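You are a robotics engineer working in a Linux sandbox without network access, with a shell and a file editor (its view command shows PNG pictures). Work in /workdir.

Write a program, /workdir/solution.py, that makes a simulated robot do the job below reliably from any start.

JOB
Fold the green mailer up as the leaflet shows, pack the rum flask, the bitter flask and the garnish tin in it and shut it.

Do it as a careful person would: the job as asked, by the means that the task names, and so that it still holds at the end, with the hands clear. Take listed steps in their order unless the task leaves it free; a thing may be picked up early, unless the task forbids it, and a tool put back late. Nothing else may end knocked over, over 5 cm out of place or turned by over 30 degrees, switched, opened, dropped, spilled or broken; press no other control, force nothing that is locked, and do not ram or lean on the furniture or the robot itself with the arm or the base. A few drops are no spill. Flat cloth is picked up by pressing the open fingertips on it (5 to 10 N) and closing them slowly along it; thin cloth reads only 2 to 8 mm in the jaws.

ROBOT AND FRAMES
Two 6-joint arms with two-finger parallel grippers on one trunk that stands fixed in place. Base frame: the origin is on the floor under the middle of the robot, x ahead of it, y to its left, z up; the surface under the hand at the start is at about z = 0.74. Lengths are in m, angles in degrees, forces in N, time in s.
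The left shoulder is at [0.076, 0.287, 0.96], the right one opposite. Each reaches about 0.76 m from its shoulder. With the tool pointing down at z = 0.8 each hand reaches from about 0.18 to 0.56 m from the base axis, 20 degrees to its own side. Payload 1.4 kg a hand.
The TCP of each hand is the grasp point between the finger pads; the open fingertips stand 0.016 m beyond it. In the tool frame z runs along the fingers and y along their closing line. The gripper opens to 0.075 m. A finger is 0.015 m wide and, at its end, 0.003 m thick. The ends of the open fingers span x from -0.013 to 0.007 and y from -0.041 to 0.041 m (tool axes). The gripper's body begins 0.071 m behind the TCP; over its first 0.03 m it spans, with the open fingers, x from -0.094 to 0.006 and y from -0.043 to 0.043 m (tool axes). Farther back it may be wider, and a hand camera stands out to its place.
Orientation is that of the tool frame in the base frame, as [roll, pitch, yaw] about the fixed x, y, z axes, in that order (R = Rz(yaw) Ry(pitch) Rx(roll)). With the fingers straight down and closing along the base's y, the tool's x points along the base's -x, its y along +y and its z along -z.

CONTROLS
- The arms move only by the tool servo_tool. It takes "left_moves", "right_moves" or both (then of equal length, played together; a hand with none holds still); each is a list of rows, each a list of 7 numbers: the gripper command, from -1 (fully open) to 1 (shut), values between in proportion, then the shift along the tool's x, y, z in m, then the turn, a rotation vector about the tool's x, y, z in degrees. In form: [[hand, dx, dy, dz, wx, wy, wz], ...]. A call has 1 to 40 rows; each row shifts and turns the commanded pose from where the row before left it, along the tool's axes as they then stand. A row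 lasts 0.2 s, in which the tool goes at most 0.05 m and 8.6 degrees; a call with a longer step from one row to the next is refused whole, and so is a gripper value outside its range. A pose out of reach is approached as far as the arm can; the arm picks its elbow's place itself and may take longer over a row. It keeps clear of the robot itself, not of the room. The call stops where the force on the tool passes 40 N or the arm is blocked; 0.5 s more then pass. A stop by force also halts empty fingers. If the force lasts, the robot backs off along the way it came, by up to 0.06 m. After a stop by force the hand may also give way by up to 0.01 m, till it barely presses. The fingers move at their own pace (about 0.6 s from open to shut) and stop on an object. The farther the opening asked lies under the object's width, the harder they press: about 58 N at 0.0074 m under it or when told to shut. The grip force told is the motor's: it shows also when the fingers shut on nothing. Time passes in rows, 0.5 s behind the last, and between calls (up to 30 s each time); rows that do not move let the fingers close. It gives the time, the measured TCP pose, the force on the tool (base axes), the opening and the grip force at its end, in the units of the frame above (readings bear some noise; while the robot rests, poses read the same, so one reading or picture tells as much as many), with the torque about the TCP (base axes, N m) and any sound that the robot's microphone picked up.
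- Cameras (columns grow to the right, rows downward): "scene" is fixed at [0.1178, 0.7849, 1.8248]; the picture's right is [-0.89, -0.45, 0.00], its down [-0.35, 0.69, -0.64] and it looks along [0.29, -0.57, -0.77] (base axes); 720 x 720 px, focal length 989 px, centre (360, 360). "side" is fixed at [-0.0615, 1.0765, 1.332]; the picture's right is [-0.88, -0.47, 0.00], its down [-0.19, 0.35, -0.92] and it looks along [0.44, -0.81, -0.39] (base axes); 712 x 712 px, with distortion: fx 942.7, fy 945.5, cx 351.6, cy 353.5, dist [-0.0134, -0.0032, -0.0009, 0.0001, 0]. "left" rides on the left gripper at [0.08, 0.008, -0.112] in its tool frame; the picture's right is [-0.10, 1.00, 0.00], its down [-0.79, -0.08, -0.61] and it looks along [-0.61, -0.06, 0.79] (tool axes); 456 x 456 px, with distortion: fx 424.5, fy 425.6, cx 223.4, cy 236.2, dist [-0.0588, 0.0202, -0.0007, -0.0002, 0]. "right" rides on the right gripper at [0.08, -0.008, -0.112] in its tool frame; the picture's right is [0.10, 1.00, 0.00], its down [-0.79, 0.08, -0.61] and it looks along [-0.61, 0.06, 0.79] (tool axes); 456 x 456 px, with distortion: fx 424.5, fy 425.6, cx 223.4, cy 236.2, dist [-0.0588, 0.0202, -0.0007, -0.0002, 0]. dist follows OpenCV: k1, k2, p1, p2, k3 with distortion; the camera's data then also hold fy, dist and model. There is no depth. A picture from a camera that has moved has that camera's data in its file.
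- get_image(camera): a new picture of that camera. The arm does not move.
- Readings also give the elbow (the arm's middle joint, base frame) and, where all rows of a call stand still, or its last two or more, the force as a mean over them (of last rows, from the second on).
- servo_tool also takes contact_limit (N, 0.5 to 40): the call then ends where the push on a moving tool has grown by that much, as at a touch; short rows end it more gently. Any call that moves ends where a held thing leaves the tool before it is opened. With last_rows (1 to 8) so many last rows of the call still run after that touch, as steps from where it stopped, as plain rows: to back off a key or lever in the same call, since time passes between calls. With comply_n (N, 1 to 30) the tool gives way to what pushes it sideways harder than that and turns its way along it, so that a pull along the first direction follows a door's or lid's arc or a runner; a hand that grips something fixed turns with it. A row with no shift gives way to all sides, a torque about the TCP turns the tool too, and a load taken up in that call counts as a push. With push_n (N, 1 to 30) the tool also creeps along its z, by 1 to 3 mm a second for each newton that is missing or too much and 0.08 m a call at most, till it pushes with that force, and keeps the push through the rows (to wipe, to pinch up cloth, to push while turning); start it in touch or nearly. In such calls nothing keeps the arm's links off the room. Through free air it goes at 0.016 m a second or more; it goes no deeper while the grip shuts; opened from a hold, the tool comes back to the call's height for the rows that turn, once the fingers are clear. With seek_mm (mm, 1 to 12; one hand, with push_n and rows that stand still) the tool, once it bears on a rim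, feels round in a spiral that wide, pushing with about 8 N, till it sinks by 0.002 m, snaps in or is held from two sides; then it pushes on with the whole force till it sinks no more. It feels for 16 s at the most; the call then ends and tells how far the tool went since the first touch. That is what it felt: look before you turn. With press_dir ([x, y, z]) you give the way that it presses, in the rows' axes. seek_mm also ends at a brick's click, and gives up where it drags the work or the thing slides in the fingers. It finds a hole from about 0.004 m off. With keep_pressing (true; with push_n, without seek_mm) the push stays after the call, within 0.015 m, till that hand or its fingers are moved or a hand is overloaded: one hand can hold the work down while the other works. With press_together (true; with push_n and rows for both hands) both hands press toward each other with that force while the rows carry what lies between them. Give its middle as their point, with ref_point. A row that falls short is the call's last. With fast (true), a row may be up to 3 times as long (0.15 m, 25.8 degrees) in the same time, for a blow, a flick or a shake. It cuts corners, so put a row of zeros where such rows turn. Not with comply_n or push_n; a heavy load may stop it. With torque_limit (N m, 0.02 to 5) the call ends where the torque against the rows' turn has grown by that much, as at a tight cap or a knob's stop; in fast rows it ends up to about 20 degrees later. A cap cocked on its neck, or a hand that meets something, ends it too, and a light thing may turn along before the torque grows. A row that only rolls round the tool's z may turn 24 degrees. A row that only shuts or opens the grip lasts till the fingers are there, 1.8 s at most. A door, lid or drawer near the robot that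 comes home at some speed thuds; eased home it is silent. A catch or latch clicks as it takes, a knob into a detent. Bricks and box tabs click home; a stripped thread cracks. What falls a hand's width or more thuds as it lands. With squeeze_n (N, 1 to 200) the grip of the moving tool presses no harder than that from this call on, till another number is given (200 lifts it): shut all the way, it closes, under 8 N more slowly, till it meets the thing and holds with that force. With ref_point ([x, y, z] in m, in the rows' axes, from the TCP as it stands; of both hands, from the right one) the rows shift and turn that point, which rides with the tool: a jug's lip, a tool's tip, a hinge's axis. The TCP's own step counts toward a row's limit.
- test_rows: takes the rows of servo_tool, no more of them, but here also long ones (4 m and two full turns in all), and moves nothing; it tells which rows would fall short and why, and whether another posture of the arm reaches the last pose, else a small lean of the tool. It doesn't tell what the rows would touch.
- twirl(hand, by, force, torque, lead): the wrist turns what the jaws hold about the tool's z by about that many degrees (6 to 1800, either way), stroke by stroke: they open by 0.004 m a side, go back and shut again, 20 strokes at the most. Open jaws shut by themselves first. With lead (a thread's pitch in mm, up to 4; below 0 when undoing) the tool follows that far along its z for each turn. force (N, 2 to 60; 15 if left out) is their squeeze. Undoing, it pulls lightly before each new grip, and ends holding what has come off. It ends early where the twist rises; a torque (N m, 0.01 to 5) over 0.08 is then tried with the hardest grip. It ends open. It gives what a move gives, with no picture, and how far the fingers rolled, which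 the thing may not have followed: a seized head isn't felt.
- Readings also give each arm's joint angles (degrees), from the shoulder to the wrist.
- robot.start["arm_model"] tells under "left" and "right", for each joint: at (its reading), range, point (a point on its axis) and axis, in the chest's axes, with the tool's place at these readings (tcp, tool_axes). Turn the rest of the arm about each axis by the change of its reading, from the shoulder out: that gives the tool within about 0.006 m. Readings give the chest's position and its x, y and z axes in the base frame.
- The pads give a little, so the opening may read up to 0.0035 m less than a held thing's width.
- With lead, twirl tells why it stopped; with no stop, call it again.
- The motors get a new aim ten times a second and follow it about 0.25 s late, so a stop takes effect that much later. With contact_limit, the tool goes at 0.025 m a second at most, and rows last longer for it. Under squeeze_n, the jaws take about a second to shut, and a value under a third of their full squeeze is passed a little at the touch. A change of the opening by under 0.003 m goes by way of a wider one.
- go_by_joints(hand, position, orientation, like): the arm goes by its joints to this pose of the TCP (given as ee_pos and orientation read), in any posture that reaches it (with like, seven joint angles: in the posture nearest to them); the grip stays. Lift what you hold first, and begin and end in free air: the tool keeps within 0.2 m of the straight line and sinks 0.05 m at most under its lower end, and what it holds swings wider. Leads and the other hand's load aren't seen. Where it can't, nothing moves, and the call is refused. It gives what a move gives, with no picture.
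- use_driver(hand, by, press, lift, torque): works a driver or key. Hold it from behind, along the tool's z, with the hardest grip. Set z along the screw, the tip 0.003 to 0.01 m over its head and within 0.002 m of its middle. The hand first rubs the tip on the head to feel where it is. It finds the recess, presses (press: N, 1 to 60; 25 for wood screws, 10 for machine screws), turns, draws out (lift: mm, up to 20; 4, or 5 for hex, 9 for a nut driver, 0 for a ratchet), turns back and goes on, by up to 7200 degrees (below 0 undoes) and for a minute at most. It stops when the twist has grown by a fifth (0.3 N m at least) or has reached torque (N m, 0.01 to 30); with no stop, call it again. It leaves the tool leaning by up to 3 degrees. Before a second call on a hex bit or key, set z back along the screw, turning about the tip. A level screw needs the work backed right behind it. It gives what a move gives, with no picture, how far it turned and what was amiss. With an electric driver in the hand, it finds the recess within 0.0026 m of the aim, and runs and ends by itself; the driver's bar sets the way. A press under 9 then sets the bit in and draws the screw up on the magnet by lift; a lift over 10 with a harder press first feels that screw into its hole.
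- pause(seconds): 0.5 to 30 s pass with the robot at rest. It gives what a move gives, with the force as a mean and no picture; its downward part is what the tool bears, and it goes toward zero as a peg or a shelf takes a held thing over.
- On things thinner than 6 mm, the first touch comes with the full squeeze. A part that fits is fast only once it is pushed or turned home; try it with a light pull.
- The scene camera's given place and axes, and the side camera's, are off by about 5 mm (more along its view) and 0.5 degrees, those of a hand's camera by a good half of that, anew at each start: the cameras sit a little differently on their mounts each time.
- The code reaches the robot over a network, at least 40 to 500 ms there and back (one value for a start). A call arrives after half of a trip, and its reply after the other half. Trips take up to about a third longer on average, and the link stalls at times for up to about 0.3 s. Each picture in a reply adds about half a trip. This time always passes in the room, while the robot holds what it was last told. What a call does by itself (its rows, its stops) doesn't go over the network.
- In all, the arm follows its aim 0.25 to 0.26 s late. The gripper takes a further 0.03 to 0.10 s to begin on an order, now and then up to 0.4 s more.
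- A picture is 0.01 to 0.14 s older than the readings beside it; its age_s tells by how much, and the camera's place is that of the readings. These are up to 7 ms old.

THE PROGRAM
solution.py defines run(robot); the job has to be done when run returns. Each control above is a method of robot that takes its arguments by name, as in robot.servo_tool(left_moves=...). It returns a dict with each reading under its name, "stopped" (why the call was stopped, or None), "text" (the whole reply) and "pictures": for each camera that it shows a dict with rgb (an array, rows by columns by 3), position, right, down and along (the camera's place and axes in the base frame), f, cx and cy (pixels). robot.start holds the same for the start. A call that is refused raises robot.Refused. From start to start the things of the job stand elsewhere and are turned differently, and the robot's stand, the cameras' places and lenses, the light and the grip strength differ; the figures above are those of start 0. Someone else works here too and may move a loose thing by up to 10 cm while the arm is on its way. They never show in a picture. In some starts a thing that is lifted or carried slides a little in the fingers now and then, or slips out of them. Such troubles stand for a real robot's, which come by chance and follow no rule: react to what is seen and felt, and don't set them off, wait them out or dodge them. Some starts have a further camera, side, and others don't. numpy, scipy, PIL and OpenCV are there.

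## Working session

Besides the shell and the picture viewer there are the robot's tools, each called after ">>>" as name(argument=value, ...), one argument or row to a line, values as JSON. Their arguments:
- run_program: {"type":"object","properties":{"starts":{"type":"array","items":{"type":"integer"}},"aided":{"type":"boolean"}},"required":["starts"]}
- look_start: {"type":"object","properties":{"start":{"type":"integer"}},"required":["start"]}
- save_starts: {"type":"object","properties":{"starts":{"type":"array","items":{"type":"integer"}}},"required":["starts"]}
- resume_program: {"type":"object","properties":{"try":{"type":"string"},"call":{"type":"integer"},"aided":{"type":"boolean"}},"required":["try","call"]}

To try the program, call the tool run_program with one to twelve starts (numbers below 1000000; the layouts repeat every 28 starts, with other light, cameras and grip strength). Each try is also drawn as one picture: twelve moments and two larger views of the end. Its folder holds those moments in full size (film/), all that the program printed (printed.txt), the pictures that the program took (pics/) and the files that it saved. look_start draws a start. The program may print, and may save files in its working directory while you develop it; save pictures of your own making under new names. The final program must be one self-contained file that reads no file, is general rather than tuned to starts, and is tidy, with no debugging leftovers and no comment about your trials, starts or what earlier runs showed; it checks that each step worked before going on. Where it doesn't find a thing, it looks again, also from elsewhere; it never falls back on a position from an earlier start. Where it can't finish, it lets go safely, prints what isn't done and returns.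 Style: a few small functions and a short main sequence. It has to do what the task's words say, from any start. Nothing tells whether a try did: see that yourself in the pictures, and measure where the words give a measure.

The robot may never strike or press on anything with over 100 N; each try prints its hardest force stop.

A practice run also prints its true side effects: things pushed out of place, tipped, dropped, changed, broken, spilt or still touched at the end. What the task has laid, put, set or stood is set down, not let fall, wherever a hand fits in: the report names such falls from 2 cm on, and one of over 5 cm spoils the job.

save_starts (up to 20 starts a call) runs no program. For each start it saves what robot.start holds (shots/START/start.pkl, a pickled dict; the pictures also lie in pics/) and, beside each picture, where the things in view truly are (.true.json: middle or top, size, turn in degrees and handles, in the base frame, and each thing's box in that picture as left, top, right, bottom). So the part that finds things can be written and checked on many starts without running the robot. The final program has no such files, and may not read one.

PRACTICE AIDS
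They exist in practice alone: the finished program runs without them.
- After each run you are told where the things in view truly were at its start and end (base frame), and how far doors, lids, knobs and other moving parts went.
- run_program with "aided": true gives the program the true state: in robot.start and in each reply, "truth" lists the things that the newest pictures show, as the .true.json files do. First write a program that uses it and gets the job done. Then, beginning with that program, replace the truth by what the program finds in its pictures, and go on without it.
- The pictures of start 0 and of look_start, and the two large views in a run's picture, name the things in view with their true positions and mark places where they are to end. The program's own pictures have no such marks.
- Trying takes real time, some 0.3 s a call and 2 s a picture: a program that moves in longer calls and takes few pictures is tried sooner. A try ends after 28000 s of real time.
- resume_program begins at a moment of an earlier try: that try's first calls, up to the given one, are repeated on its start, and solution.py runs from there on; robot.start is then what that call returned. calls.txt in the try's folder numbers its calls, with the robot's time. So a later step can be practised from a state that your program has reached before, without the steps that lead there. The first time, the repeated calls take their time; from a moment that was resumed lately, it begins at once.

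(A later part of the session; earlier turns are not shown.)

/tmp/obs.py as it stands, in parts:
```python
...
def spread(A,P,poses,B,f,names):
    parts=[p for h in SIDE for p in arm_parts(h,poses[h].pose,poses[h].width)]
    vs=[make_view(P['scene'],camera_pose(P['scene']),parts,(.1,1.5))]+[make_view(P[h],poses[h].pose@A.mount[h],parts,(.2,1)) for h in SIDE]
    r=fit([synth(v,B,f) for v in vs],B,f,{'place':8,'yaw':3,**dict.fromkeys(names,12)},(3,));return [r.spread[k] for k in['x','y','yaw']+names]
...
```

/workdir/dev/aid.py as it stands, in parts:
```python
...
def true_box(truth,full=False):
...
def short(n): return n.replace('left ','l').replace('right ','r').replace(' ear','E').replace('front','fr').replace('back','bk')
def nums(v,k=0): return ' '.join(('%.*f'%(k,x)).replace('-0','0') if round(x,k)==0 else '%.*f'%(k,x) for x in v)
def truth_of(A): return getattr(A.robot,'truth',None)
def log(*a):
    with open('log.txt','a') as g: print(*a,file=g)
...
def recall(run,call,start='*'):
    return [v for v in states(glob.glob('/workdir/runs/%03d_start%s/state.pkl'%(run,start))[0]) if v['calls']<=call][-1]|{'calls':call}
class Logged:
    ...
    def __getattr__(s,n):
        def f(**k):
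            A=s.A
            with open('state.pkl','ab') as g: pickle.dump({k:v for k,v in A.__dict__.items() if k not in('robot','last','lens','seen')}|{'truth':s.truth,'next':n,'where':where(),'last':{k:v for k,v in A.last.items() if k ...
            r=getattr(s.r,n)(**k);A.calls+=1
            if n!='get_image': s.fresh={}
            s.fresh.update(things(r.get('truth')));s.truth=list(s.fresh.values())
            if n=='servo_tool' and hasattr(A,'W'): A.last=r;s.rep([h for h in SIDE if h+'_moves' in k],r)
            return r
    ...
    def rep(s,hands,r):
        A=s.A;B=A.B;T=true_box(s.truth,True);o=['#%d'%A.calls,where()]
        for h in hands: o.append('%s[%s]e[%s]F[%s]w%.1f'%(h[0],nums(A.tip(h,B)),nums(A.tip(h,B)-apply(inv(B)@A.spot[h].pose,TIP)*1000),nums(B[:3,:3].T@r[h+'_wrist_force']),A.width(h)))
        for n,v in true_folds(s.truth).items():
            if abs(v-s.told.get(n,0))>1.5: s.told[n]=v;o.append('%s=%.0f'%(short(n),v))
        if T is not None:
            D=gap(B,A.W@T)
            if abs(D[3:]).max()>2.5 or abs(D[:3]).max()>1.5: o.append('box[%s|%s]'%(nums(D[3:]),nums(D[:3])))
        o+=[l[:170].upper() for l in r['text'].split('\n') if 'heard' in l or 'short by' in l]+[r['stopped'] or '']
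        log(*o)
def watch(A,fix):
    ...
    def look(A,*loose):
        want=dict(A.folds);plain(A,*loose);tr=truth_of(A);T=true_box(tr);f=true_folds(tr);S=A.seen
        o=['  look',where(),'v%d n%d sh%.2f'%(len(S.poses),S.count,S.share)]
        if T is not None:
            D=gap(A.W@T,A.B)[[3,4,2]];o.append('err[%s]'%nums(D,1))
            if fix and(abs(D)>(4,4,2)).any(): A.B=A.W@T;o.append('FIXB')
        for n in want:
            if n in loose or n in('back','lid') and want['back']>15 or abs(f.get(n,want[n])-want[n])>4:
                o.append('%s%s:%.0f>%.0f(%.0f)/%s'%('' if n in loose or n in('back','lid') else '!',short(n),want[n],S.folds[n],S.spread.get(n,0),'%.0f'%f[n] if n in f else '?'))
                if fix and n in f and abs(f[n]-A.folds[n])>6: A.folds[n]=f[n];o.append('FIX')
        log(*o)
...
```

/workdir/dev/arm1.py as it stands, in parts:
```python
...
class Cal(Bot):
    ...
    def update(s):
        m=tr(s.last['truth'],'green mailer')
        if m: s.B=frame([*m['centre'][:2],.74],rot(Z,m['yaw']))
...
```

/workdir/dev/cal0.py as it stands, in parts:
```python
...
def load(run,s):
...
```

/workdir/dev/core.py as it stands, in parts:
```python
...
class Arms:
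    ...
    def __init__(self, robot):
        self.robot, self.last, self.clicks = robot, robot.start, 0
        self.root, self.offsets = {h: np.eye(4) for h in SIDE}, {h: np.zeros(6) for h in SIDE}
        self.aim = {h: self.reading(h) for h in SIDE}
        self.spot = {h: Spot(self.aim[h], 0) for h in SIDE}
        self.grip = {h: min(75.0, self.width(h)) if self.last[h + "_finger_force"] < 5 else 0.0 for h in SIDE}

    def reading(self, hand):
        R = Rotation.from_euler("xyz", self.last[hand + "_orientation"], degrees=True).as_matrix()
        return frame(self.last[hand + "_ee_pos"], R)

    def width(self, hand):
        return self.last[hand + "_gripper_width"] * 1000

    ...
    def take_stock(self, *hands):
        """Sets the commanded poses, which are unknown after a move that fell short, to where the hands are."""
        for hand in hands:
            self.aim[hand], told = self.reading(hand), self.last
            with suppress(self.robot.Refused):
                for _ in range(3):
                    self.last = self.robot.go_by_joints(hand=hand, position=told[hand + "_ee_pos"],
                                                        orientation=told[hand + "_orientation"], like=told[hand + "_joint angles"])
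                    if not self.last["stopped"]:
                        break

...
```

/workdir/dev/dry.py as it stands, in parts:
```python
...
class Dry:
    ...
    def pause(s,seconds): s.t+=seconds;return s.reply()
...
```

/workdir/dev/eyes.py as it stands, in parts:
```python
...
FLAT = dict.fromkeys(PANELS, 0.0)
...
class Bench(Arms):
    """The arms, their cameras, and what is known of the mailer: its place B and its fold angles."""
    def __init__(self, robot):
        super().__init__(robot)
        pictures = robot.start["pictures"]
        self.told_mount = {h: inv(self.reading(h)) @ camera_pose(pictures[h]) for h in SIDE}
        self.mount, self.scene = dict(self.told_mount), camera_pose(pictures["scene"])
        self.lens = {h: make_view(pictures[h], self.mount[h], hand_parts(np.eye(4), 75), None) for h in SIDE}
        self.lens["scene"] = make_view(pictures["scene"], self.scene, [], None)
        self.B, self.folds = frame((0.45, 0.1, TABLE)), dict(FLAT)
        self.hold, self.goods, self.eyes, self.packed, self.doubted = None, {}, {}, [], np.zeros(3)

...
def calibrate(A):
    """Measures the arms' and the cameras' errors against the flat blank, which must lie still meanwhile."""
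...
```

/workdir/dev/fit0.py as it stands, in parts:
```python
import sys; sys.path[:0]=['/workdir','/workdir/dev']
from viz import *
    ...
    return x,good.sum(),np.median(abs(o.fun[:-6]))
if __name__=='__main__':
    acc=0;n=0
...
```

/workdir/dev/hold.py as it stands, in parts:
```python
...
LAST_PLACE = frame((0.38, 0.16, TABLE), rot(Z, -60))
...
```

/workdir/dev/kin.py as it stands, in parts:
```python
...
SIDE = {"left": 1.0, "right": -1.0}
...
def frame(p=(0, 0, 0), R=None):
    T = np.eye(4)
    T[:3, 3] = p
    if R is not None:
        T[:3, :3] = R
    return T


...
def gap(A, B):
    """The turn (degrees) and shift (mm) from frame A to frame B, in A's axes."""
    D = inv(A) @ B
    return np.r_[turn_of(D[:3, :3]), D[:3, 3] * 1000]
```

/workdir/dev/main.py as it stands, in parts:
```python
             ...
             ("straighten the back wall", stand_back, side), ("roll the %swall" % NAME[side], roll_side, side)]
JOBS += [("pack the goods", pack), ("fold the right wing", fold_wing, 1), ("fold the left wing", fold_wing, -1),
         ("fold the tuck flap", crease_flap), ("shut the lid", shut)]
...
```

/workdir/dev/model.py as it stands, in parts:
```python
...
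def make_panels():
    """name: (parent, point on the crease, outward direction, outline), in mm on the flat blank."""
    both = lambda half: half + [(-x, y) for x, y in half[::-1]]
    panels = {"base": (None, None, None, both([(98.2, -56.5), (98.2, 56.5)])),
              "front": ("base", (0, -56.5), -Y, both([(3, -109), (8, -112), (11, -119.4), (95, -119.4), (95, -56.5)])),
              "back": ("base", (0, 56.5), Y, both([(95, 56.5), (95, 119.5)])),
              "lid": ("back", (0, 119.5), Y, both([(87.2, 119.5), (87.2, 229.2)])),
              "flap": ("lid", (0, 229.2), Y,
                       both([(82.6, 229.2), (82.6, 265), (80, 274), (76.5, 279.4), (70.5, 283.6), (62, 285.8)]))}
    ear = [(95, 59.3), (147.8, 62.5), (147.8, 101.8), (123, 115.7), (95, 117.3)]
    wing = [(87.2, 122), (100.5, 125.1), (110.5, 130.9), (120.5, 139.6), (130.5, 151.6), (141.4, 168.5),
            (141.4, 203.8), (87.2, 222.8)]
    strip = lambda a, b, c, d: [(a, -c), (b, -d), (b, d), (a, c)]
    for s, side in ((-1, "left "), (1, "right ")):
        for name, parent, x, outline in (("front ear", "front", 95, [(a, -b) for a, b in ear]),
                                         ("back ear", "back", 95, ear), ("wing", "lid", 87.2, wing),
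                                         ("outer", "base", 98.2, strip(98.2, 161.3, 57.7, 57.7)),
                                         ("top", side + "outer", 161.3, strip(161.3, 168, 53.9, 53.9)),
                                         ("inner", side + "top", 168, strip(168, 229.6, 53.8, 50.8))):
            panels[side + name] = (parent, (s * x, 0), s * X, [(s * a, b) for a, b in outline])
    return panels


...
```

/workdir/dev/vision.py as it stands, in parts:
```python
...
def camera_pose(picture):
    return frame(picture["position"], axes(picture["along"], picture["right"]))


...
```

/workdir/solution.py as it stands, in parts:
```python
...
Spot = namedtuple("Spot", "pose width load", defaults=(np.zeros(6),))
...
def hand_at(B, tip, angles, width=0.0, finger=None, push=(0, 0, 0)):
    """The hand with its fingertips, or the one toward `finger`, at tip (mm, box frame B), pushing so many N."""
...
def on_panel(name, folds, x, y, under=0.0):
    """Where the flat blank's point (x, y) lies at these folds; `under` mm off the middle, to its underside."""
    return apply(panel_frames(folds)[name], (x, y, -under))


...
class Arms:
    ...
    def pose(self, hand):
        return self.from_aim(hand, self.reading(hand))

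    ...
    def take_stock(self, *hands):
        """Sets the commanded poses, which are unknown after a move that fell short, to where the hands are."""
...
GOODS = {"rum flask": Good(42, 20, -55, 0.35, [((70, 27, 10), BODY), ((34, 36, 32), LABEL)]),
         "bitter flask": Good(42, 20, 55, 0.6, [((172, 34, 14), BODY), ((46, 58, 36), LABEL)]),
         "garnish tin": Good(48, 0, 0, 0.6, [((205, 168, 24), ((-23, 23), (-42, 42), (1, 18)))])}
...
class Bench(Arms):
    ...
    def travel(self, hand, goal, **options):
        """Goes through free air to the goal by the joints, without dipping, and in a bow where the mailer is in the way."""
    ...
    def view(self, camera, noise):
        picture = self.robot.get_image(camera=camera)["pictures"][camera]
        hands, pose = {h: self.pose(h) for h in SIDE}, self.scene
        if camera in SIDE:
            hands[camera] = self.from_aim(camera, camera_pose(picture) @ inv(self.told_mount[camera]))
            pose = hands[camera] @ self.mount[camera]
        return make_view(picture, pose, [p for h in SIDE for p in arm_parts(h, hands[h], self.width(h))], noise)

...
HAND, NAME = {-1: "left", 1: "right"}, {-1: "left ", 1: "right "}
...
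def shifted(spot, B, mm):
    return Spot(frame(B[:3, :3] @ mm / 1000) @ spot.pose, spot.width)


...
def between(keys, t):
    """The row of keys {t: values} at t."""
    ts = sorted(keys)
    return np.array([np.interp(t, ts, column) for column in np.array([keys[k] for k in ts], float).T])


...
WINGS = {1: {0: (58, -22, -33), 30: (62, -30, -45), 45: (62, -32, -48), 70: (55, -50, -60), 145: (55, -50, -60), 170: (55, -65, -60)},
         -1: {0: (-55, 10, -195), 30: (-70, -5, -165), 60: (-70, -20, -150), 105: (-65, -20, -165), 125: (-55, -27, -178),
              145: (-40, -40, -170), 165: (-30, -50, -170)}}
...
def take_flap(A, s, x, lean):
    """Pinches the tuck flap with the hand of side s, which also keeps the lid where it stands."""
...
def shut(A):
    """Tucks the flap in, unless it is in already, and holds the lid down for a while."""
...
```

```bash
cd /workdir; cat > dev/replay.py <<'E'
import sys;sys.path[:0]=['/workdir/dev','/workdir']
import glob,json,os,pickle,viz
from PIL import Image
from aid import *
from main import *
def pic(f):
    p=json.load(open(f[:-3]+'json'));p['rgb']=np.array(Image.open(f).convert('RGB'));return p
class Play:
    class Refused(Exception): pass
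    def __init__(s,run,start):
        st=viz.start(start);s.start=st;s.files=sorted(glob.glob('/workdir/runs/%03d_start%d/pics/*.png'%(run,start)));s.n=0
        s.T={h:frame(st[h+'_ee_pos'],Rotation.from_euler('xyz',st[h+'_orientation'],degrees=True).as_matrix()) for h in SIDE};s.w={'left':75,'right':75}
    def reply(s):
        r={'stopped':None,'text':'','clock':0}
        for h in SIDE: r.update({h+'_ee_pos':s.T[h][:3,3],h+'_orientation':Rotation.from_matrix(s.T[h][:3,:3]).as_euler('xyz',degrees=True),h+'_gripper_width':s.w[h]/1000,h+'_finger_force':0,h+'_joint angles':None,h+'_wrist_force':np.zeros(3)})
        return r
    def go_by_joints(s,**k): return s.reply()
    def servo_tool(s,left_moves=None,right_moves=None,**o):
        for h,m in(('left',left_moves),('right',right_moves)):
            for r in m or []: s.T[h]=s.T[h]@frame(r[1:4],Rotation.from_rotvec(r[4:],degrees=True).as_matrix());s.w[h]=(1-r[0])*37.5
        return s.reply()
    def get_image(s,camera):
        f=next(f for f in s.files if int(os.path.basename(f)[:3])>s.n and camera in os.path.basename(f));s.n=int(os.path.basename(f)[:3]);return {'pictures':{camera:pic(f)}}
BOX={**FLAT,**{s+n:90 for s in('left ','right ') for n in('outer','top','inner','front ear','back ear')},'front':87,'back':88}
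def state(run,start):
    A=Bench(Play(run,start));f='/tmp/cal_%d_%d.pkl'%(run,start)
    if not os.path.exists(f): calibrate(A);pickle.dump({k:getattr(A,k) for k in('offsets','mount','root','scene','told_mount','lens')},open(f,'wb'))
    A.__dict__.update(pickle.load(open(f,'rb')));return A
def look_at(A,n,*loose):
    R=A.robot;R.n=n-1
    for h in SIDE:
        f=[f for f in R.files if n<int(os.path.basename(f)[:3])<=n+2 and h in os.path.basename(f)]
        if f: R.T[h]=camera_pose(pic(f[0]))@inv(A.told_mount[h])
    A.last=R.reply();A.look(*loose);S=A.seen
    print(n,'v%d n%d sh%.2f'%(len(S.poses),S.count,S.share),A.B[:2,3].round(3),round(gap(np.eye(4),A.B)[2],1),*['%s=%.0f(%.0f)'%(short(k),S.folds[k],S.spread.get(k,0)) for k in('back','lid',*loose)])
if __name__=='__main__':
    start=int(sys.argv[1]);A=state(80,start);A.B=LAST_PLACE;A.folds=dict(BOX)
    for n in map(int,sys.argv[2:]):
        A.folds['right wing']=0;look_at(A,n,'flap');look_at(A,n,'flap');look_at(A,n,'flap','right wing','left wing')
E
(python3 dev/replay.py 244 519 534 ; python3 dev/replay.py 229 493 ) > /tmp/o1 2>&1 & (python3 dev/replay.py 233 494 514; python3 dev/replay.py 243 576 591 ) > /tmp/o2 2>&1; wait; cat /tmp/o1 /tmp/o2; sed -n 16,18p dev/model.py
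```

```text
moved [ 0.   0.  -0.  -0.1 -0.   0. ] 0.98 428 [12, 12]
adjust [ 0.1 -4.6  3.1 -0.  -0.1] [ 0.6  0.1 -0.3 -0.4  1.7  0.6 -0.   0.1  0.1  0.1 -3.5  7.7 -7.6  0.9 -2. ] [ 0.2  0.4 -0.1  2.5 -0.3  0.7 -0.   0.2  0.1  1.4 -3.4 -0.8  7.8 -1.2 -2.2] rms 0.75
519 v3 n822 sh0.81 [0.378 0.156] -60.3 bk=91(1) lid=-2(1) flap=3(2)
519 v3 n838 sh0.84 [0.378 0.156] -60.2 bk=91(1) lid=-1(1) flap=2(2)
519 v3 n794 sh0.92 [0.378 0.156] -60.5 bk=91(1) lid=-2(1) flap=1(1) rwing=-18(1) lwing=-0(1)
534 v3 n834 sh0.81 [0.377 0.156] -60.2 bk=91(1) lid=-2(1) flap=4(2)
534 v3 n839 sh0.81 [0.377 0.156] -60.2 bk=91(1) lid=-2(1) flap=4(2)
534 v3 n786 sh0.93 [0.377 0.156] -60.4 bk=91(1) lid=-3(1) flap=3(1) rwing=-22(1) lwing=-0(1)
moved [ 0.   0.   0.  -0.  -0.2  0. ] 1.0 257 [11, 12]
adjust [-0.1 -8.7  7.9 -0.  -0.1] [-0.2  0.4  0.2 -3.5 -1.4 -0.5 -0.1 -0.1 -0.1  1.2 -1.   4.4 -8.1  1.6  2.1] [-0.4  0.3 -0.5  1.4 -1.2  1.2 -0.1  0.3  0.2 -0.2 -1.4  4.3  5.1 -2.2 -2.9] rms 0.9
493 v3 n722 sh0.93 [0.379 0.158] -60.3 bk=89(0) lid=-2(1) flap=-1(2)
493 v3 n707 sh0.94 [0.38  0.158] -60.4 bk=88(0) lid=-0(1) flap=0(2)
493 v3 n739 sh0.88 [0.379 0.159] -60.3 bk=89(0) lid=-2(1) flap=-1(2) rwing=-1(2) lwing=1(1)
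moved [ 0.  0. -0.  0.  0.  0.] 1.0 417 [12, 11]
adjust [-0.1 11.9 -8.3 -0.1  0.3] [ 0.  -0.  -0.3  2.6 -0.7  1.6 -0.   0.1  0.   1.6 -3.2  4.  -3.6  5.2 -2.5] [-0.   0.  -0.1  5.2  0.3  2.6  0.  -0.2 -0.  -2.  -3.6  6.3  7.3 -4.6 -3. ] rms 0.91
494 v3 n1011 sh0.84 [0.379 0.161] -60.4 bk=89(0) lid=-2(1) flap=-3(1)
494 v3 n1002 sh0.84 [0.379 0.16 ] -60.4 bk=89(0) lid=-2(1) flap=-3(1)
494 v3 n968 sh0.85 [0.379 0.16 ] -60.4 bk=89(0) lid=-2(1) flap=-3(1) rwing=-0(1) lwing=-0(1)
514 v3 n1035 sh0.84 [0.384 0.165] -59.8 bk=89(0) lid=-1(1) flap=-5(1)
514 v3 n856 sh0.90 [0.385 0.164] -59.7 bk=90(1) lid=-3(1) flap=-2(2)
514 v3 n876 sh0.89 [0.384 0.164] -59.7 bk=89(0) lid=-2(1) flap=-2(2) rwing=0(1) lwing=-1(1)
moved [0. 0. 0. 0. 0. 0.] 1.0 421 [12, 12]
adjust [-0.2 -5.1 -4.4 -0.1 -0.2] [ 0.1  0.7 -0.2  2.8 -0.9 -1.4 -0.2 -0.1  0.1 -3.6 -1.6  0.3 -1.4 -2.  -2.5] [ 0.1  0.9 -0.1  4.6  2.4 -1.3  0.1 -0.1 -0.  -0.4 -4.6  5.4  0.7  1.6 -3.2] rms 0.85
576 v3 n889 sh0.86 [0.381 0.157] -60.0 bk=87(1) lid=-0(1) flap=-0(1)
576 v3 n920 sh0.84 [0.381 0.157] -59.9 bk=87(1) lid=-0(1) flap=-0(1)
576 v3 n853 sh0.84 [0.381 0.157] -59.9 bk=88(1) lid=-2(1) flap=0(2) rwing=-14(1) lwing=3(2)
591 v3 n885 sh0.82 [0.381 0.157] -59.9 bk=89(1) lid=-3(1) flap=1(1)
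591 v3 n890 sh0.81 [0.381 0.156] -60.0 bk=89(1) lid=-2(1) flap=-1(2)
591 v3 n975 sh0.82 [0.381 0.157] -60.1 bk=87(0) lid=0(1) flap=-2(2) rwing=-6(2) lwing=0(1)
    wing = [(87.2, 122), (100.5, 125.1), (110.5, 130.9), (120.5, 139.6), (130.5, 151.6), (141.4, 168.5),
            (141.4, 203.8), (87.2, 222.8)]
    strip = lambda a, b, c, d: [(a, -c), (b, -d), (b, d), (a, c)]
```

```bash
cd /workdir; for s in 190 168 192 194; do grep -h "lead\|tuck" runs/079_start$s/log.txt | cut -c1-170 | tail -n 16; echo; done; cat > /tmp/stub2.py <<'E'
import sys; sys.path[:0]=['/workdir/dev','/workdir']
from replay import *
import aid,main,eyes,goods,importlib
def attach(robot,run,starts):
    T=true_box(robot.start.get('truth'));t=robot.start.get('clock') or robot.start['taken']
    def miss(s): return min(abs(float(l.split()[1])-t)+abs(int(l.split()[0])-starts[s])*100 for l in open('/workdir/runs/%03d_start%d/calls.txt'%(run,s)) if l[0].isdigit())
    start=min(starts,key=miss);A=state(run,start);L=Logged(robot);A.robot=L;L.A=A;A.calls=starts[start];eyes.print=goods.print=log
    main.print=lambda *a:(print(*a),log(*a))
    A.last=robot.start;A.last=L.pause(seconds=.5);A.take_stock(*SIDE);A.grip={h:75 for h in SIDE};A.spot={h:Spot(A.pose(h),75) for h in SIDE}
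    A.B=LAST_PLACE;A.folds=dict(BOX);A.packed=list(GOODS);A.start=start;return A
def world(A):
    T=true_box(truth_of(A));A.W=np.eye(4) if T is None else A.B@inv(T);log('world',gap(np.eye(4),A.W).round(1));watch(A,False)
def run(robot):
    import exp
    exp.go(robot,attach,world)
E
cat > dev/exp.py <<'E'
from replay import *
import main
def old_wing(A,s):
    hand, wing = HAND[s], NAME[s] + "wing"
    def behind(a, off=0):
        return hand_at(A.B, on_panel(wing, {**A.folds, wing: a}, s * 128, 178, 4 + off), between(WINGS[s], a))
    take_flap(A, -s, 45, 45)
    outside = shifted(behind(-10, 8), A.B, (45 * s, 0, 0))
    A.travel(hand, shifted(outside, A.B, (20 * s, -40, 20)))
    A.go(hand, outside, step=20)
    A.go(hand, behind(-10, 8), step=20)
    A.view('scene',None);A.view('right',None)
    for a in (*range(0, 151, 15), 162, 172):
        A.go(hand, behind(a), step=10);log(nums(A.last['right_joint angles']),nums(A.last['left_wrist_force']))
    A.view('scene',None);A.view('right',None)
def go(robot,attach,world):
    A=attach(robot,80,{233:463,229:509})
    if A.start==233:
        A.look('flap');world(A)
        try: old_wing(A,1)
        except Trouble as e: log(e);A.view('scene',None);A.view('right',None)
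    else:
        A.folds.update({'flap':50,'left wing':90,'right wing':90});A.look('flap');world(A)
        try: shut(A)
        except Trouble as e: log(e);A.view('scene',None);A.view('right',None);A.view('left',None)
E
cp /tmp/stub2.py solution.py; sed -n 461,467p runs/080_start233/calls.txt
```

```text
#537 tuck:312 l[1 56 216]e[1 0 0]F[3 3 2]w57.9 
#538 lead:306 l[1 24 185]e[1 3 1]F[-1 -1 2]w57.9 bk=90 lid=12 flap=66 
#539 lead:306 l[1 12 161]e[1 2 0]F[1 0 4]w57.9 lid=16 flap=80 
#540 lead:306 l[0 10 143]e[0 3 -1]F[3 0 4]w50.9 flap=98 
#541 lead:306 l[0 12 134]e[0 4 -2]F[3 2 5]w47.9 lid=18 flap=114 
#542 lead:306 l[-1 7 128]e[-1 4 0]F[3 1 8]w48.5 lid=23 flap=115 
#543 lead:306 l[-1 0 121]e[-1 4 1]F[3 0 9]w48.7 lid=30 
#544 lead:306 l[-1 -10 109]e[-1 2 1]F[1 -2 7]w48.6 lid=41 
  look tuck:315 v3 n532 sh0.92 err[0.6 -0.4 0.4] bk:90>89(1)/91 lid:43>45(1)/41 flap:118>116(1)/115 !ltop:85>85(1)/92 !rwing:79>79(1)/100 !rinner:93>92(1)/88
#548 lead:306 l[0 -16 95]e[0 1 0]F[2 -1 5]w48.6 lid=53 
#549 lead:306 l[0 -15 85]e[0 2 2]F[0 -3 9]w54.2 lid=58 
#550 lead:306 l[-1 -13 81]e[-1 4 5]F[1 -4 11]w58.9 
#551 lead:306 l[-1 -15 74]e[-1 4 3]F[4 -2 7]w59.0 lid=64 
#552 lead:306 l[0 -22 78]e[0 -1 -2]F[0 1 6]w70.2 fr=84 lid=73 flap=99 
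#553 lead:306 l[0 -23 72]e[0 3 1]F[0 0 20]w70.1 lid=77 
#554 tuck:320 l[-1 -63 93]e[-1 1 -1]F[1 1 -1]w70.1 

#577 tuck:312 l[1 65 216]e[1 1 -1]F[5 3 2]w58.1 
#578 lead:306 l[1 26 185]e[1 5 0]F[2 2 2]w58.1 bk=88 lid=11 flap=72 
#579 lead:306 l[0 12 162]e[0 3 1]F[-3 -2 2]w58.1 bk=91 lid=14 flap=84 
#580 lead:306 l[0 11 144]e[0 3 0]F[-3 -2 4]w52.9 flap=101 
#581 lead:306 l[-1 12 136]e[-1 5 -1]F[4 2 5]w48.0 lid=16 flap=115 
#582 lead:306 l[-2 6 129]e[-2 4 1]F[3 1 10]w48.7 lid=22 
#583 lead:306 l[-2 -2 122]e[-2 2 2]F[1 -2 10]w48.7 lid=30 
#584 lead:306 l[-3 -12 109]e[-3 -1 1]F[2 -3 9]w48.4 lid=42 
  look tuck:315 v3 n415 sh0.90 err[-0.6 3.9 -0.1] bk:90>93(1)/91 lid:43>40(1)/42 flap:118>117(2)/115 !rtop:94>94(1)/82 !rinner:93>93(1)/98
#588 lead:306 l[-2 -18 94]e[-2 -1 -1]F[2 -3 7]w48.4 lid=55 
#589 lead:306 l[-1 -15 84]e[-1 2 0]F[1 -4 6]w52.6 lid=62 box[0 4 1|0 1 0] 
#590 lead:306 l[-2 -15 77]e[-2 1 0]F[-1 -4 6]w58.0 lid=69 flap=107 box[-1 6 1|0 1 0] 
#591 lead:306 l[-1 -17 70]e[-1 2 -1]F[3 0 2]w58.1 lid=74 box[0 6 1|1 0 0] 
#592 lead:306 l[0 -22 78]e[0 0 -2]F[-3 -1 4]w69.7 fr=84 flap=98 box[0 7 1|1 0 0] 
#593 lead:306 l[1 -24 72]e[1 2 1]F[-1 0 17]w69.7 lid=79 flap=96 box[0 7 1|1 0 0] 
#594 tuck:320 l[-1 -64 93]e[-1 0 -1]F[3 2 -1]w69.7 box[0 7 -1|0 0 0] 

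#541 lead:306 l[-1 22 186]e[-1 1 2]F[-3 -1 1]w57.8 bk=90 lid=12 flap=68 
#542 lead:306 l[-1 10 162]e[-1 1 1]F[-3 -2 2]w57.9 bk=91 lid=16 flap=82 
#543 lead:306 l[-1 9 143]e[-1 2 -1]F[0 0 4]w53.5 flap=100 
#544 lead:306 l[-1 10 134]e[-1 2 -3]F[3 2 5]w49.2 flap=115 box[-1 -4 1|0 0 0] 
#545 lead:306 l[-1 4 130]e[-1 2 2]F[4 -1 11]w48.3 lid=22 box[0 -4 1|0 0 0] 
#546 lead:306 l[-2 -9 120]e[-2 -6 1]F[1 0 3]w48.7 lid=37 flap=109 stopped in row 4 (left hand): the held thing left the tool; the commanded pose is now the measured one
#549 lead:306 l[-2 -7 118]e[-2 -3 -1]F[-2 -2 3]w48.4 flap=113 
#550 lead:306 l[-2 -14 105]e[-2 -3 -2]F[4 0 2]w48.4 lid=47 flap=115 
  look tuck:315 v3 n371 sh0.87 err[-0.3 1.8 0.2] bk:90>93(1)/91 lid:43>47(1)/47 flap:118>118(1)/115 !rwing:97>97(1)/101
#554 lead:306 l[-2 -20 93]e[-2 -2 -2]F[0 -2 4]w48.4 lid=57 
#555 lead:306 l[-1 -14 83]e[-1 3 0]F[-4 -3 5]w56.4 lid=60 
#556 lead:306 l[-1 -12 78]e[-1 5 2]F[-2 -3 8]w61.2 
#557 lead:306 l[-1 -14 74]e[-1 5 2]F[0 -1 5]w60.2 lid=66 
#558 lead:306 l[0 -20 78]e[0 1 -2]F[-3 0 5]w69.8 fr=84 lid=74 flap=98 box[1 6 1|0 1 0] 
#559 lead:306 l[0 -22 72]e[0 4 1]F[2 1 18]w69.8 lid=79 flap=97 box[1 6 1|1 0 0] 
#560 tuck:320 l[0 -62 93]e[0 3 -1]F[2 1 0]w69.6 box[1 5 -1|0 0 0] 

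#523 tuck:312 l[0 58 216]e[0 0 0]F[5 4 2]w57.8 
#524 lead:306 l[0 25 186]e[0 5 1]F[2 1 3]w57.7 bk=89 lid=12 flap=68 
#525 lead:306 l[0 13 162]e[0 3 1]F[-1 -3 2]w58.0 bk=91 lid=14 flap=82 
#526 lead:306 l[-1 10 143]e[-1 3 -1]F[3 3 4]w53.2 flap=100 
#527 lead:306 l[0 12 135]e[0 5 -2]F[0 0 4]w47.8 flap=115 
#528 lead:306 l[-1 6 129]e[-1 4 1]F[3 1 9]w48.5 lid=21 
#529 lead:306 l[-1 -2 122]e[-1 2 3]F[2 -1 11]w49.0 lid=29 
#530 lead:306 l[-2 -11 110]e[-2 0 2]F[1 -3 8]w48.8 lid=41 
  look tuck:315 v3 n478 sh0.89 err[-0.3 1.7 0.1] bk:90>91(1)/91 lid:43>43(1)/41 flap:118>118(1)/115 !ltop:86>86(1)/93 !rwing:97>97(1)/101
#534 lead:306 l[-1 -19 95]e[-1 -1 0]F[0 -2 6]w48.8 lid=53 
#535 lead:306 l[-2 -15 84]e[-2 2 1]F[4 -3 5]w53.6 lid=60 
#536 lead:306 l[-2 -15 78]e[-2 1 2]F[1 -4 7]w57.8 lid=65 flap=112 
#537 lead:306 l[-2 -17 71]e[-2 2 0]F[1 -3 5]w58.0 lid=71 
#538 lead:306 l[-1 -22 77]e[-1 0 -2]F[-1 -2 4]w70.0 fr=85 lid=74 flap=99 box[0 3 1|0 0 0] 
#539 lead:306 l[-1 -23 73]e[-1 3 1]F[3 0 20]w70.0 lid=77 box[1 3 1|1 0 0] 
#540 tuck:320 l[-1 -62 93]e[-1 3 0]F[2 1 0]w70.0 

461 883.8 s servo_tool
462 883.9 s get_image
463 884.1 s get_image
464 884.2 s get_image
465 886.9 s servo_tool
466 889.3 s servo_tool
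467 891.3 s servo_tool
```

>>> resume_program(
  try="080_start233",
  call=463,
  aided=true,
)

```text
start 233: the program ran to its end; ended at 906 s after 20 calls; force stops 2, the hardest at 40 N; side effects: gift box flap is still touched; gift box right dust is still touched; picture: runs/082_start233/film.png
truly, at the start (base frame, m): green mailer middle [0.444, 0.153, 0.741], turned -111.0 degrees; rum flask middle [0.465, -0.206, 0.76], turned 28.0 degrees; green mailer inside top [0.448, 0.152, 0.743], turned -111.0 degrees; bitter flask middle [0.547, -0.164, 0.76], turned 24.0 degrees; garnish tin middle [0.628, -0.121, 0.759], turned 31.0 degrees; green mailer right front ear middle [0.321, 0.071, 0.741], turned to -0.0 degrees (shut 90.0, open 0.0); green mailer front wall middle [0.362, 0.184, 0.741], turned to 0.0 degrees (shut 90.0, open 0.0); green mailer right outer wall middle [0.398, 0.032, 0.741], turned to -0.0 degrees (shut 90.0, open 0.0); green mailer right inner wall middle [0.374, -0.033, 0.741], turned to 0.0 degrees (shut 90.0, open 0.0); green mailer right wall top middle [0.386, -0.001, 0.741], turned to 0.0 degrees (shut 90.0, open 0.0); green mailer left front ear middle [0.405, 0.296, 0.741], turned to -0.0 degrees (shut 90.0, open 0.0); green mailer right back ear middle [0.483, 0.011, 0.741], turned to 0.0 degrees (shut 90.0, open 0.0); green mailer back wall middle [0.527, 0.122, 0.741], turned to -0.0 degrees (shut 90.0, open 0.0); green mailer left outer wall middle [0.49, 0.275, 0.741], turned to -0.0 degrees (shut 90.0, open 0.0); goods board middle [0.547, -0.164, 0.745], turned -62.0 degrees; green mailer left wall top middle [0.502, 0.308, 0.741], turned to 0.0 degrees (shut 90.0, open 0.0)
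truly, at the end (base frame, m): green mailer middle [0.39, 0.163, 0.741], turned -61.0 degrees; rum flask middle [0.369, 0.211, 0.753], turned 119.0 degrees; green mailer inside top [0.394, 0.165, 0.743], turned -61.0 degrees; bitter flask middle [0.387, 0.173, 0.753], turned -61.0 degrees; garnish tin middle [0.426, 0.121, 0.752], turned 116.0 degrees; green mailer right lid wing middle [0.495, 0.095, 0.86], turned to 5.7 degrees (shut 90.0, open 0.0); green mailer tuck flap middle [0.447, 0.194, 0.942], turned to -4.1 degrees (shut 90.0, open 0.0); green mailer right wall top middle [0.437, 0.08, 0.804], turned to 92.0 degrees (shut 90.0, open 0.0); green mailer right back ear middle [0.465, 0.096, 0.773], turned to 89.5 degrees (shut 90.0, open 0.0); green mailer lid middle [0.443, 0.192, 0.859], turned to 1.3 degrees (shut 90.0, open 0.0); green mailer left lid wing middle [0.39, 0.289, 0.86], turned to 0.2 degrees (shut 90.0, open 0.0); green mailer right outer wall middle [0.438, 0.077, 0.773], turned to 89.5 degrees (shut 90.0, open 0.0); green mailer right inner wall middle [0.435, 0.083, 0.773], turned to 87.4 degrees (shut 90.0, open 0.0); green mailer right front ear middle [0.408, 0.064, 0.772], turned to 89.5 degrees (shut 90.0, open 0.0); green mailer left wall top middle [0.344, 0.246, 0.804], turned to 92.9 degrees (shut 90.0, open 0.0); green mailer back wall middle [0.441, 0.191, 0.773], turned to 87.5 degrees (shut 90.0, open 0.0)
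truly, parts that move: green mailer right front ear turns from 90 (shut) to 0 (open) degrees: -0 at the start, -0 to 161 on the way, 89.5 at the end; green mailer front wall turns from 90 (shut) to 0 (open) degrees: 0 at the start, 0 to 89.1 on the way, 88.6 at the end; green mailer right outer wall turns from 90 (shut) to 0 (open) degrees: -0 at the start, -0 to 90.4 on the way, 89.5 at the end; green mailer right inner wall turns from 90 (shut) to 0 (open) degrees: 0 at the start, 0 to 108.3 on the way, 87.4 at the end; green mailer right wall top turns from 90 (shut) to 0 (open) degrees: 0 at the start, 0 to 98 on the way, 92 at the end; green mailer left front ear turns from 90 (shut) to 0 (open) degrees: -0 at the start, -0 to 167.5 on the way, 89.5 at the end; green mailer right back ear turns from 90 (shut) to 0 (open) degrees: 0 at the start, -58.1 to 165.3 on the way, 89.5 at the end; green mailer back wall turns from 90 (shut) to 0 (open) degrees: -0 at the start, -0.1 to 156.9 on the way, 87.5 at the end
```

>>> resume_program(
  try="080_start229",
  call=509,
  aided=true,
)

```text
start 229: the program ran to its end; ended at 1164 s after 21 calls; force stops 0; side effects: gift box lid is still touched; gift box flap is still touched; picture: runs/083_start229/film.png
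truly, at the start (base frame, m): green mailer middle [0.351, 0.167, 0.741], turned -86.0 degrees; rum flask middle [0.523, -0.368, 0.76], turned 149.0 degrees; green mailer inside top [0.355, 0.167, 0.743], turned -86.0 degrees; bitter flask middle [0.444, -0.321, 0.76], turned 145.0 degrees; garnish tin middle [0.365, -0.274, 0.759], turned 152.0 degrees; green mailer right outer wall middle [0.359, 0.037, 0.741], turned to -0.0 degrees (shut 90.0, open 0.0); green mailer right front ear middle [0.272, 0.041, 0.741], turned to -0.0 degrees (shut 90.0, open 0.0); green mailer right wall top middle [0.362, 0.002, 0.741], turned to 0.0 degrees (shut 90.0, open 0.0); green mailer front wall middle [0.263, 0.161, 0.741], turned to 0.0 degrees (shut 90.0, open 0.0); green mailer right inner wall middle [0.364, -0.032, 0.741], turned to 0.0 degrees (shut 90.0, open 0.0); green mailer right back ear middle [0.445, 0.053, 0.741], turned to 0.0 degrees (shut 90.0, open 0.0); green mailer back wall middle [0.439, 0.172, 0.741], turned to -0.0 degrees (shut 90.0, open 0.0); green mailer right lid wing middle [0.533, 0.068, 0.741], turned to 0.0 degrees (shut 90.0, open 0.0); green mailer left front ear middle [0.257, 0.281, 0.741], turned to -0.0 degrees (shut 90.0, open 0.0); green mailer left outer wall middle [0.343, 0.297, 0.741], turned to -0.0 degrees (shut 90.0, open 0.0); green mailer lid middle [0.525, 0.178, 0.741], turned to -0.0 degrees (shut 90.0, open 0.0)
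truly, at the end (base frame, m): green mailer middle [0.384, 0.156, 0.741], turned -60.0 degrees; rum flask middle [0.357, 0.206, 0.753], turned 121.0 degrees; green mailer inside top [0.387, 0.158, 0.743], turned -60.0 degrees; bitter flask middle [0.385, 0.162, 0.753], turned 119.0 degrees; garnish tin middle [0.415, 0.112, 0.752], turned 119.0 degrees; green mailer tuck flap middle [0.387, 0.158, 0.883], turned to 130.0 degrees (shut 90.0, open 0.0); green mailer lid middle [0.415, 0.174, 0.856], turned to 18.5 degrees (shut 90.0, open 0.0); green mailer left lid wing middle [0.354, 0.239, 0.849], turned to 91.2 degrees (shut 90.0, open 0.0); green mailer right lid wing middle [0.439, 0.089, 0.849], turned to 92.8 degrees (shut 90.0, open 0.0); green mailer back wall middle [0.432, 0.184, 0.773], turned to 91.2 degrees (shut 90.0, open 0.0); green mailer left wall top middle [0.337, 0.239, 0.804], turned to 92.8 degrees (shut 90.0, open 0.0); green mailer right wall top middle [0.431, 0.073, 0.804], turned to 92.0 degrees (shut 90.0, open 0.0); green mailer front wall middle [0.333, 0.128, 0.773], turned to 87.5 degrees (shut 90.0, open 0.0); green mailer left inner wall middle [0.339, 0.236, 0.773], turned to 86.6 degrees (shut 90.0, open 0.0); green mailer right inner wall middle [0.429, 0.077, 0.773], turned to 87.3 degrees (shut 90.0, open 0.0); green mailer left back ear middle [0.364, 0.254, 0.771], turned to 89.5 degrees (shut 90.0, open 0.0)
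truly, parts that move: green mailer right outer wall turns from 90 (shut) to 0 (open) degrees: -0 at the start, -0 to 90.4 on the way, 89.6 at the end; green mailer right front ear turns from 90 (shut) to 0 (open) degrees: -0 at the start, -0 to 160.2 on the way, 89.5 at the end; green mailer right wall top turns from 90 (shut) to 0 (open) degrees: 0 at the start, -0.1 to 94.8 on the way, 92 at the end; green mailer front wall turns from 90 (shut) to 0 (open) degrees: 0 at the start, 0 to 89 on the way, 87.5 at the end; green mailer right inner wall turns from 90 (shut) to 0 (open) degrees: 0 at the start, 0 to 108.7 on the way, 87.3 at the end; green mailer right back ear turns from 90 (shut) to 0 (open) degrees: 0 at the start, -56.8 to 162.8 on the way, 89.5 at the end; green mailer back wall turns from 90 (shut) to 0 (open) degrees: -0 at the start, -0.1 to 156.5 on the way, 91.2 at the end; green mailer right lid wing turns from 90 (shut) to 0 (open) degrees: 0 at the start, -0.1 to 171.8 on the way, 92.8 at the end
```

```bash
cd /workdir; for d in runs/081* runs/082*; do echo $d; cut -c1-200 $d/log.txt; ls $d/pics/*.png | tail -n 4; done
```

```text
runs/081*
runs/082_start233
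world [  0.    0.    0.6 -10.9  -6.    0. ]
  look take_flap:242 v3 n968 sh0.85 err[-0.2 -0.1 0.0] bk:89>89(0)/88 lid:-2>-2(1)/1 flap:-3>-3(1)/-2
#473 take_flap:246 l[-130 47 240]e[-1 -1 1]F[0 2 1]w55.8 fr=89 bk=88 flap=-2 lfrE=90 lbkE=90 louter=90 ltop=93 linner=86 
#474 take_flap:247 l[-46 63 196]e[-1 -1 0]F[-1 0 1]w55.8 rtop=92 
#475 take_flap:248 l[-46 64 195]e[-1 0 -1]F[-1 -2 0]w2.1 flap=-4 
#476 old_wing:9 r[189 36 138]e[-1 -3 -4]F[0 -1 -2]w0.1 rfrE=90 rbkE=90 router=90 rinner=87 
#477 old_wing:10 r[170 79 122]e[-1 1 0]F[-2 -9 0]w0.1 
#478 old_wing:11 r[131 75 104]e[5 -3 -18]F[-3 -34 -11]w2.8 rwing=11 stopped in row 3 (right hand): the force on the tool passed its limit at 40 N (the readings are from after the stop); the commanded 
stopped in row 3 (right hand): the force on the tool passed its limit at 40 N (the readings are from after the stop); the commanded pose is now the measured one
runs/082_start233/pics/522_left.png
runs/082_start233/pics/523_right.png
runs/082_start233/pics/533_scene.png
runs/082_start233/pics/534_right.pngcut: 'runs/081*/log.txt': No such file or directory
ls: cannot access 'runs/081*/pics/*.png': No such file or directory
```

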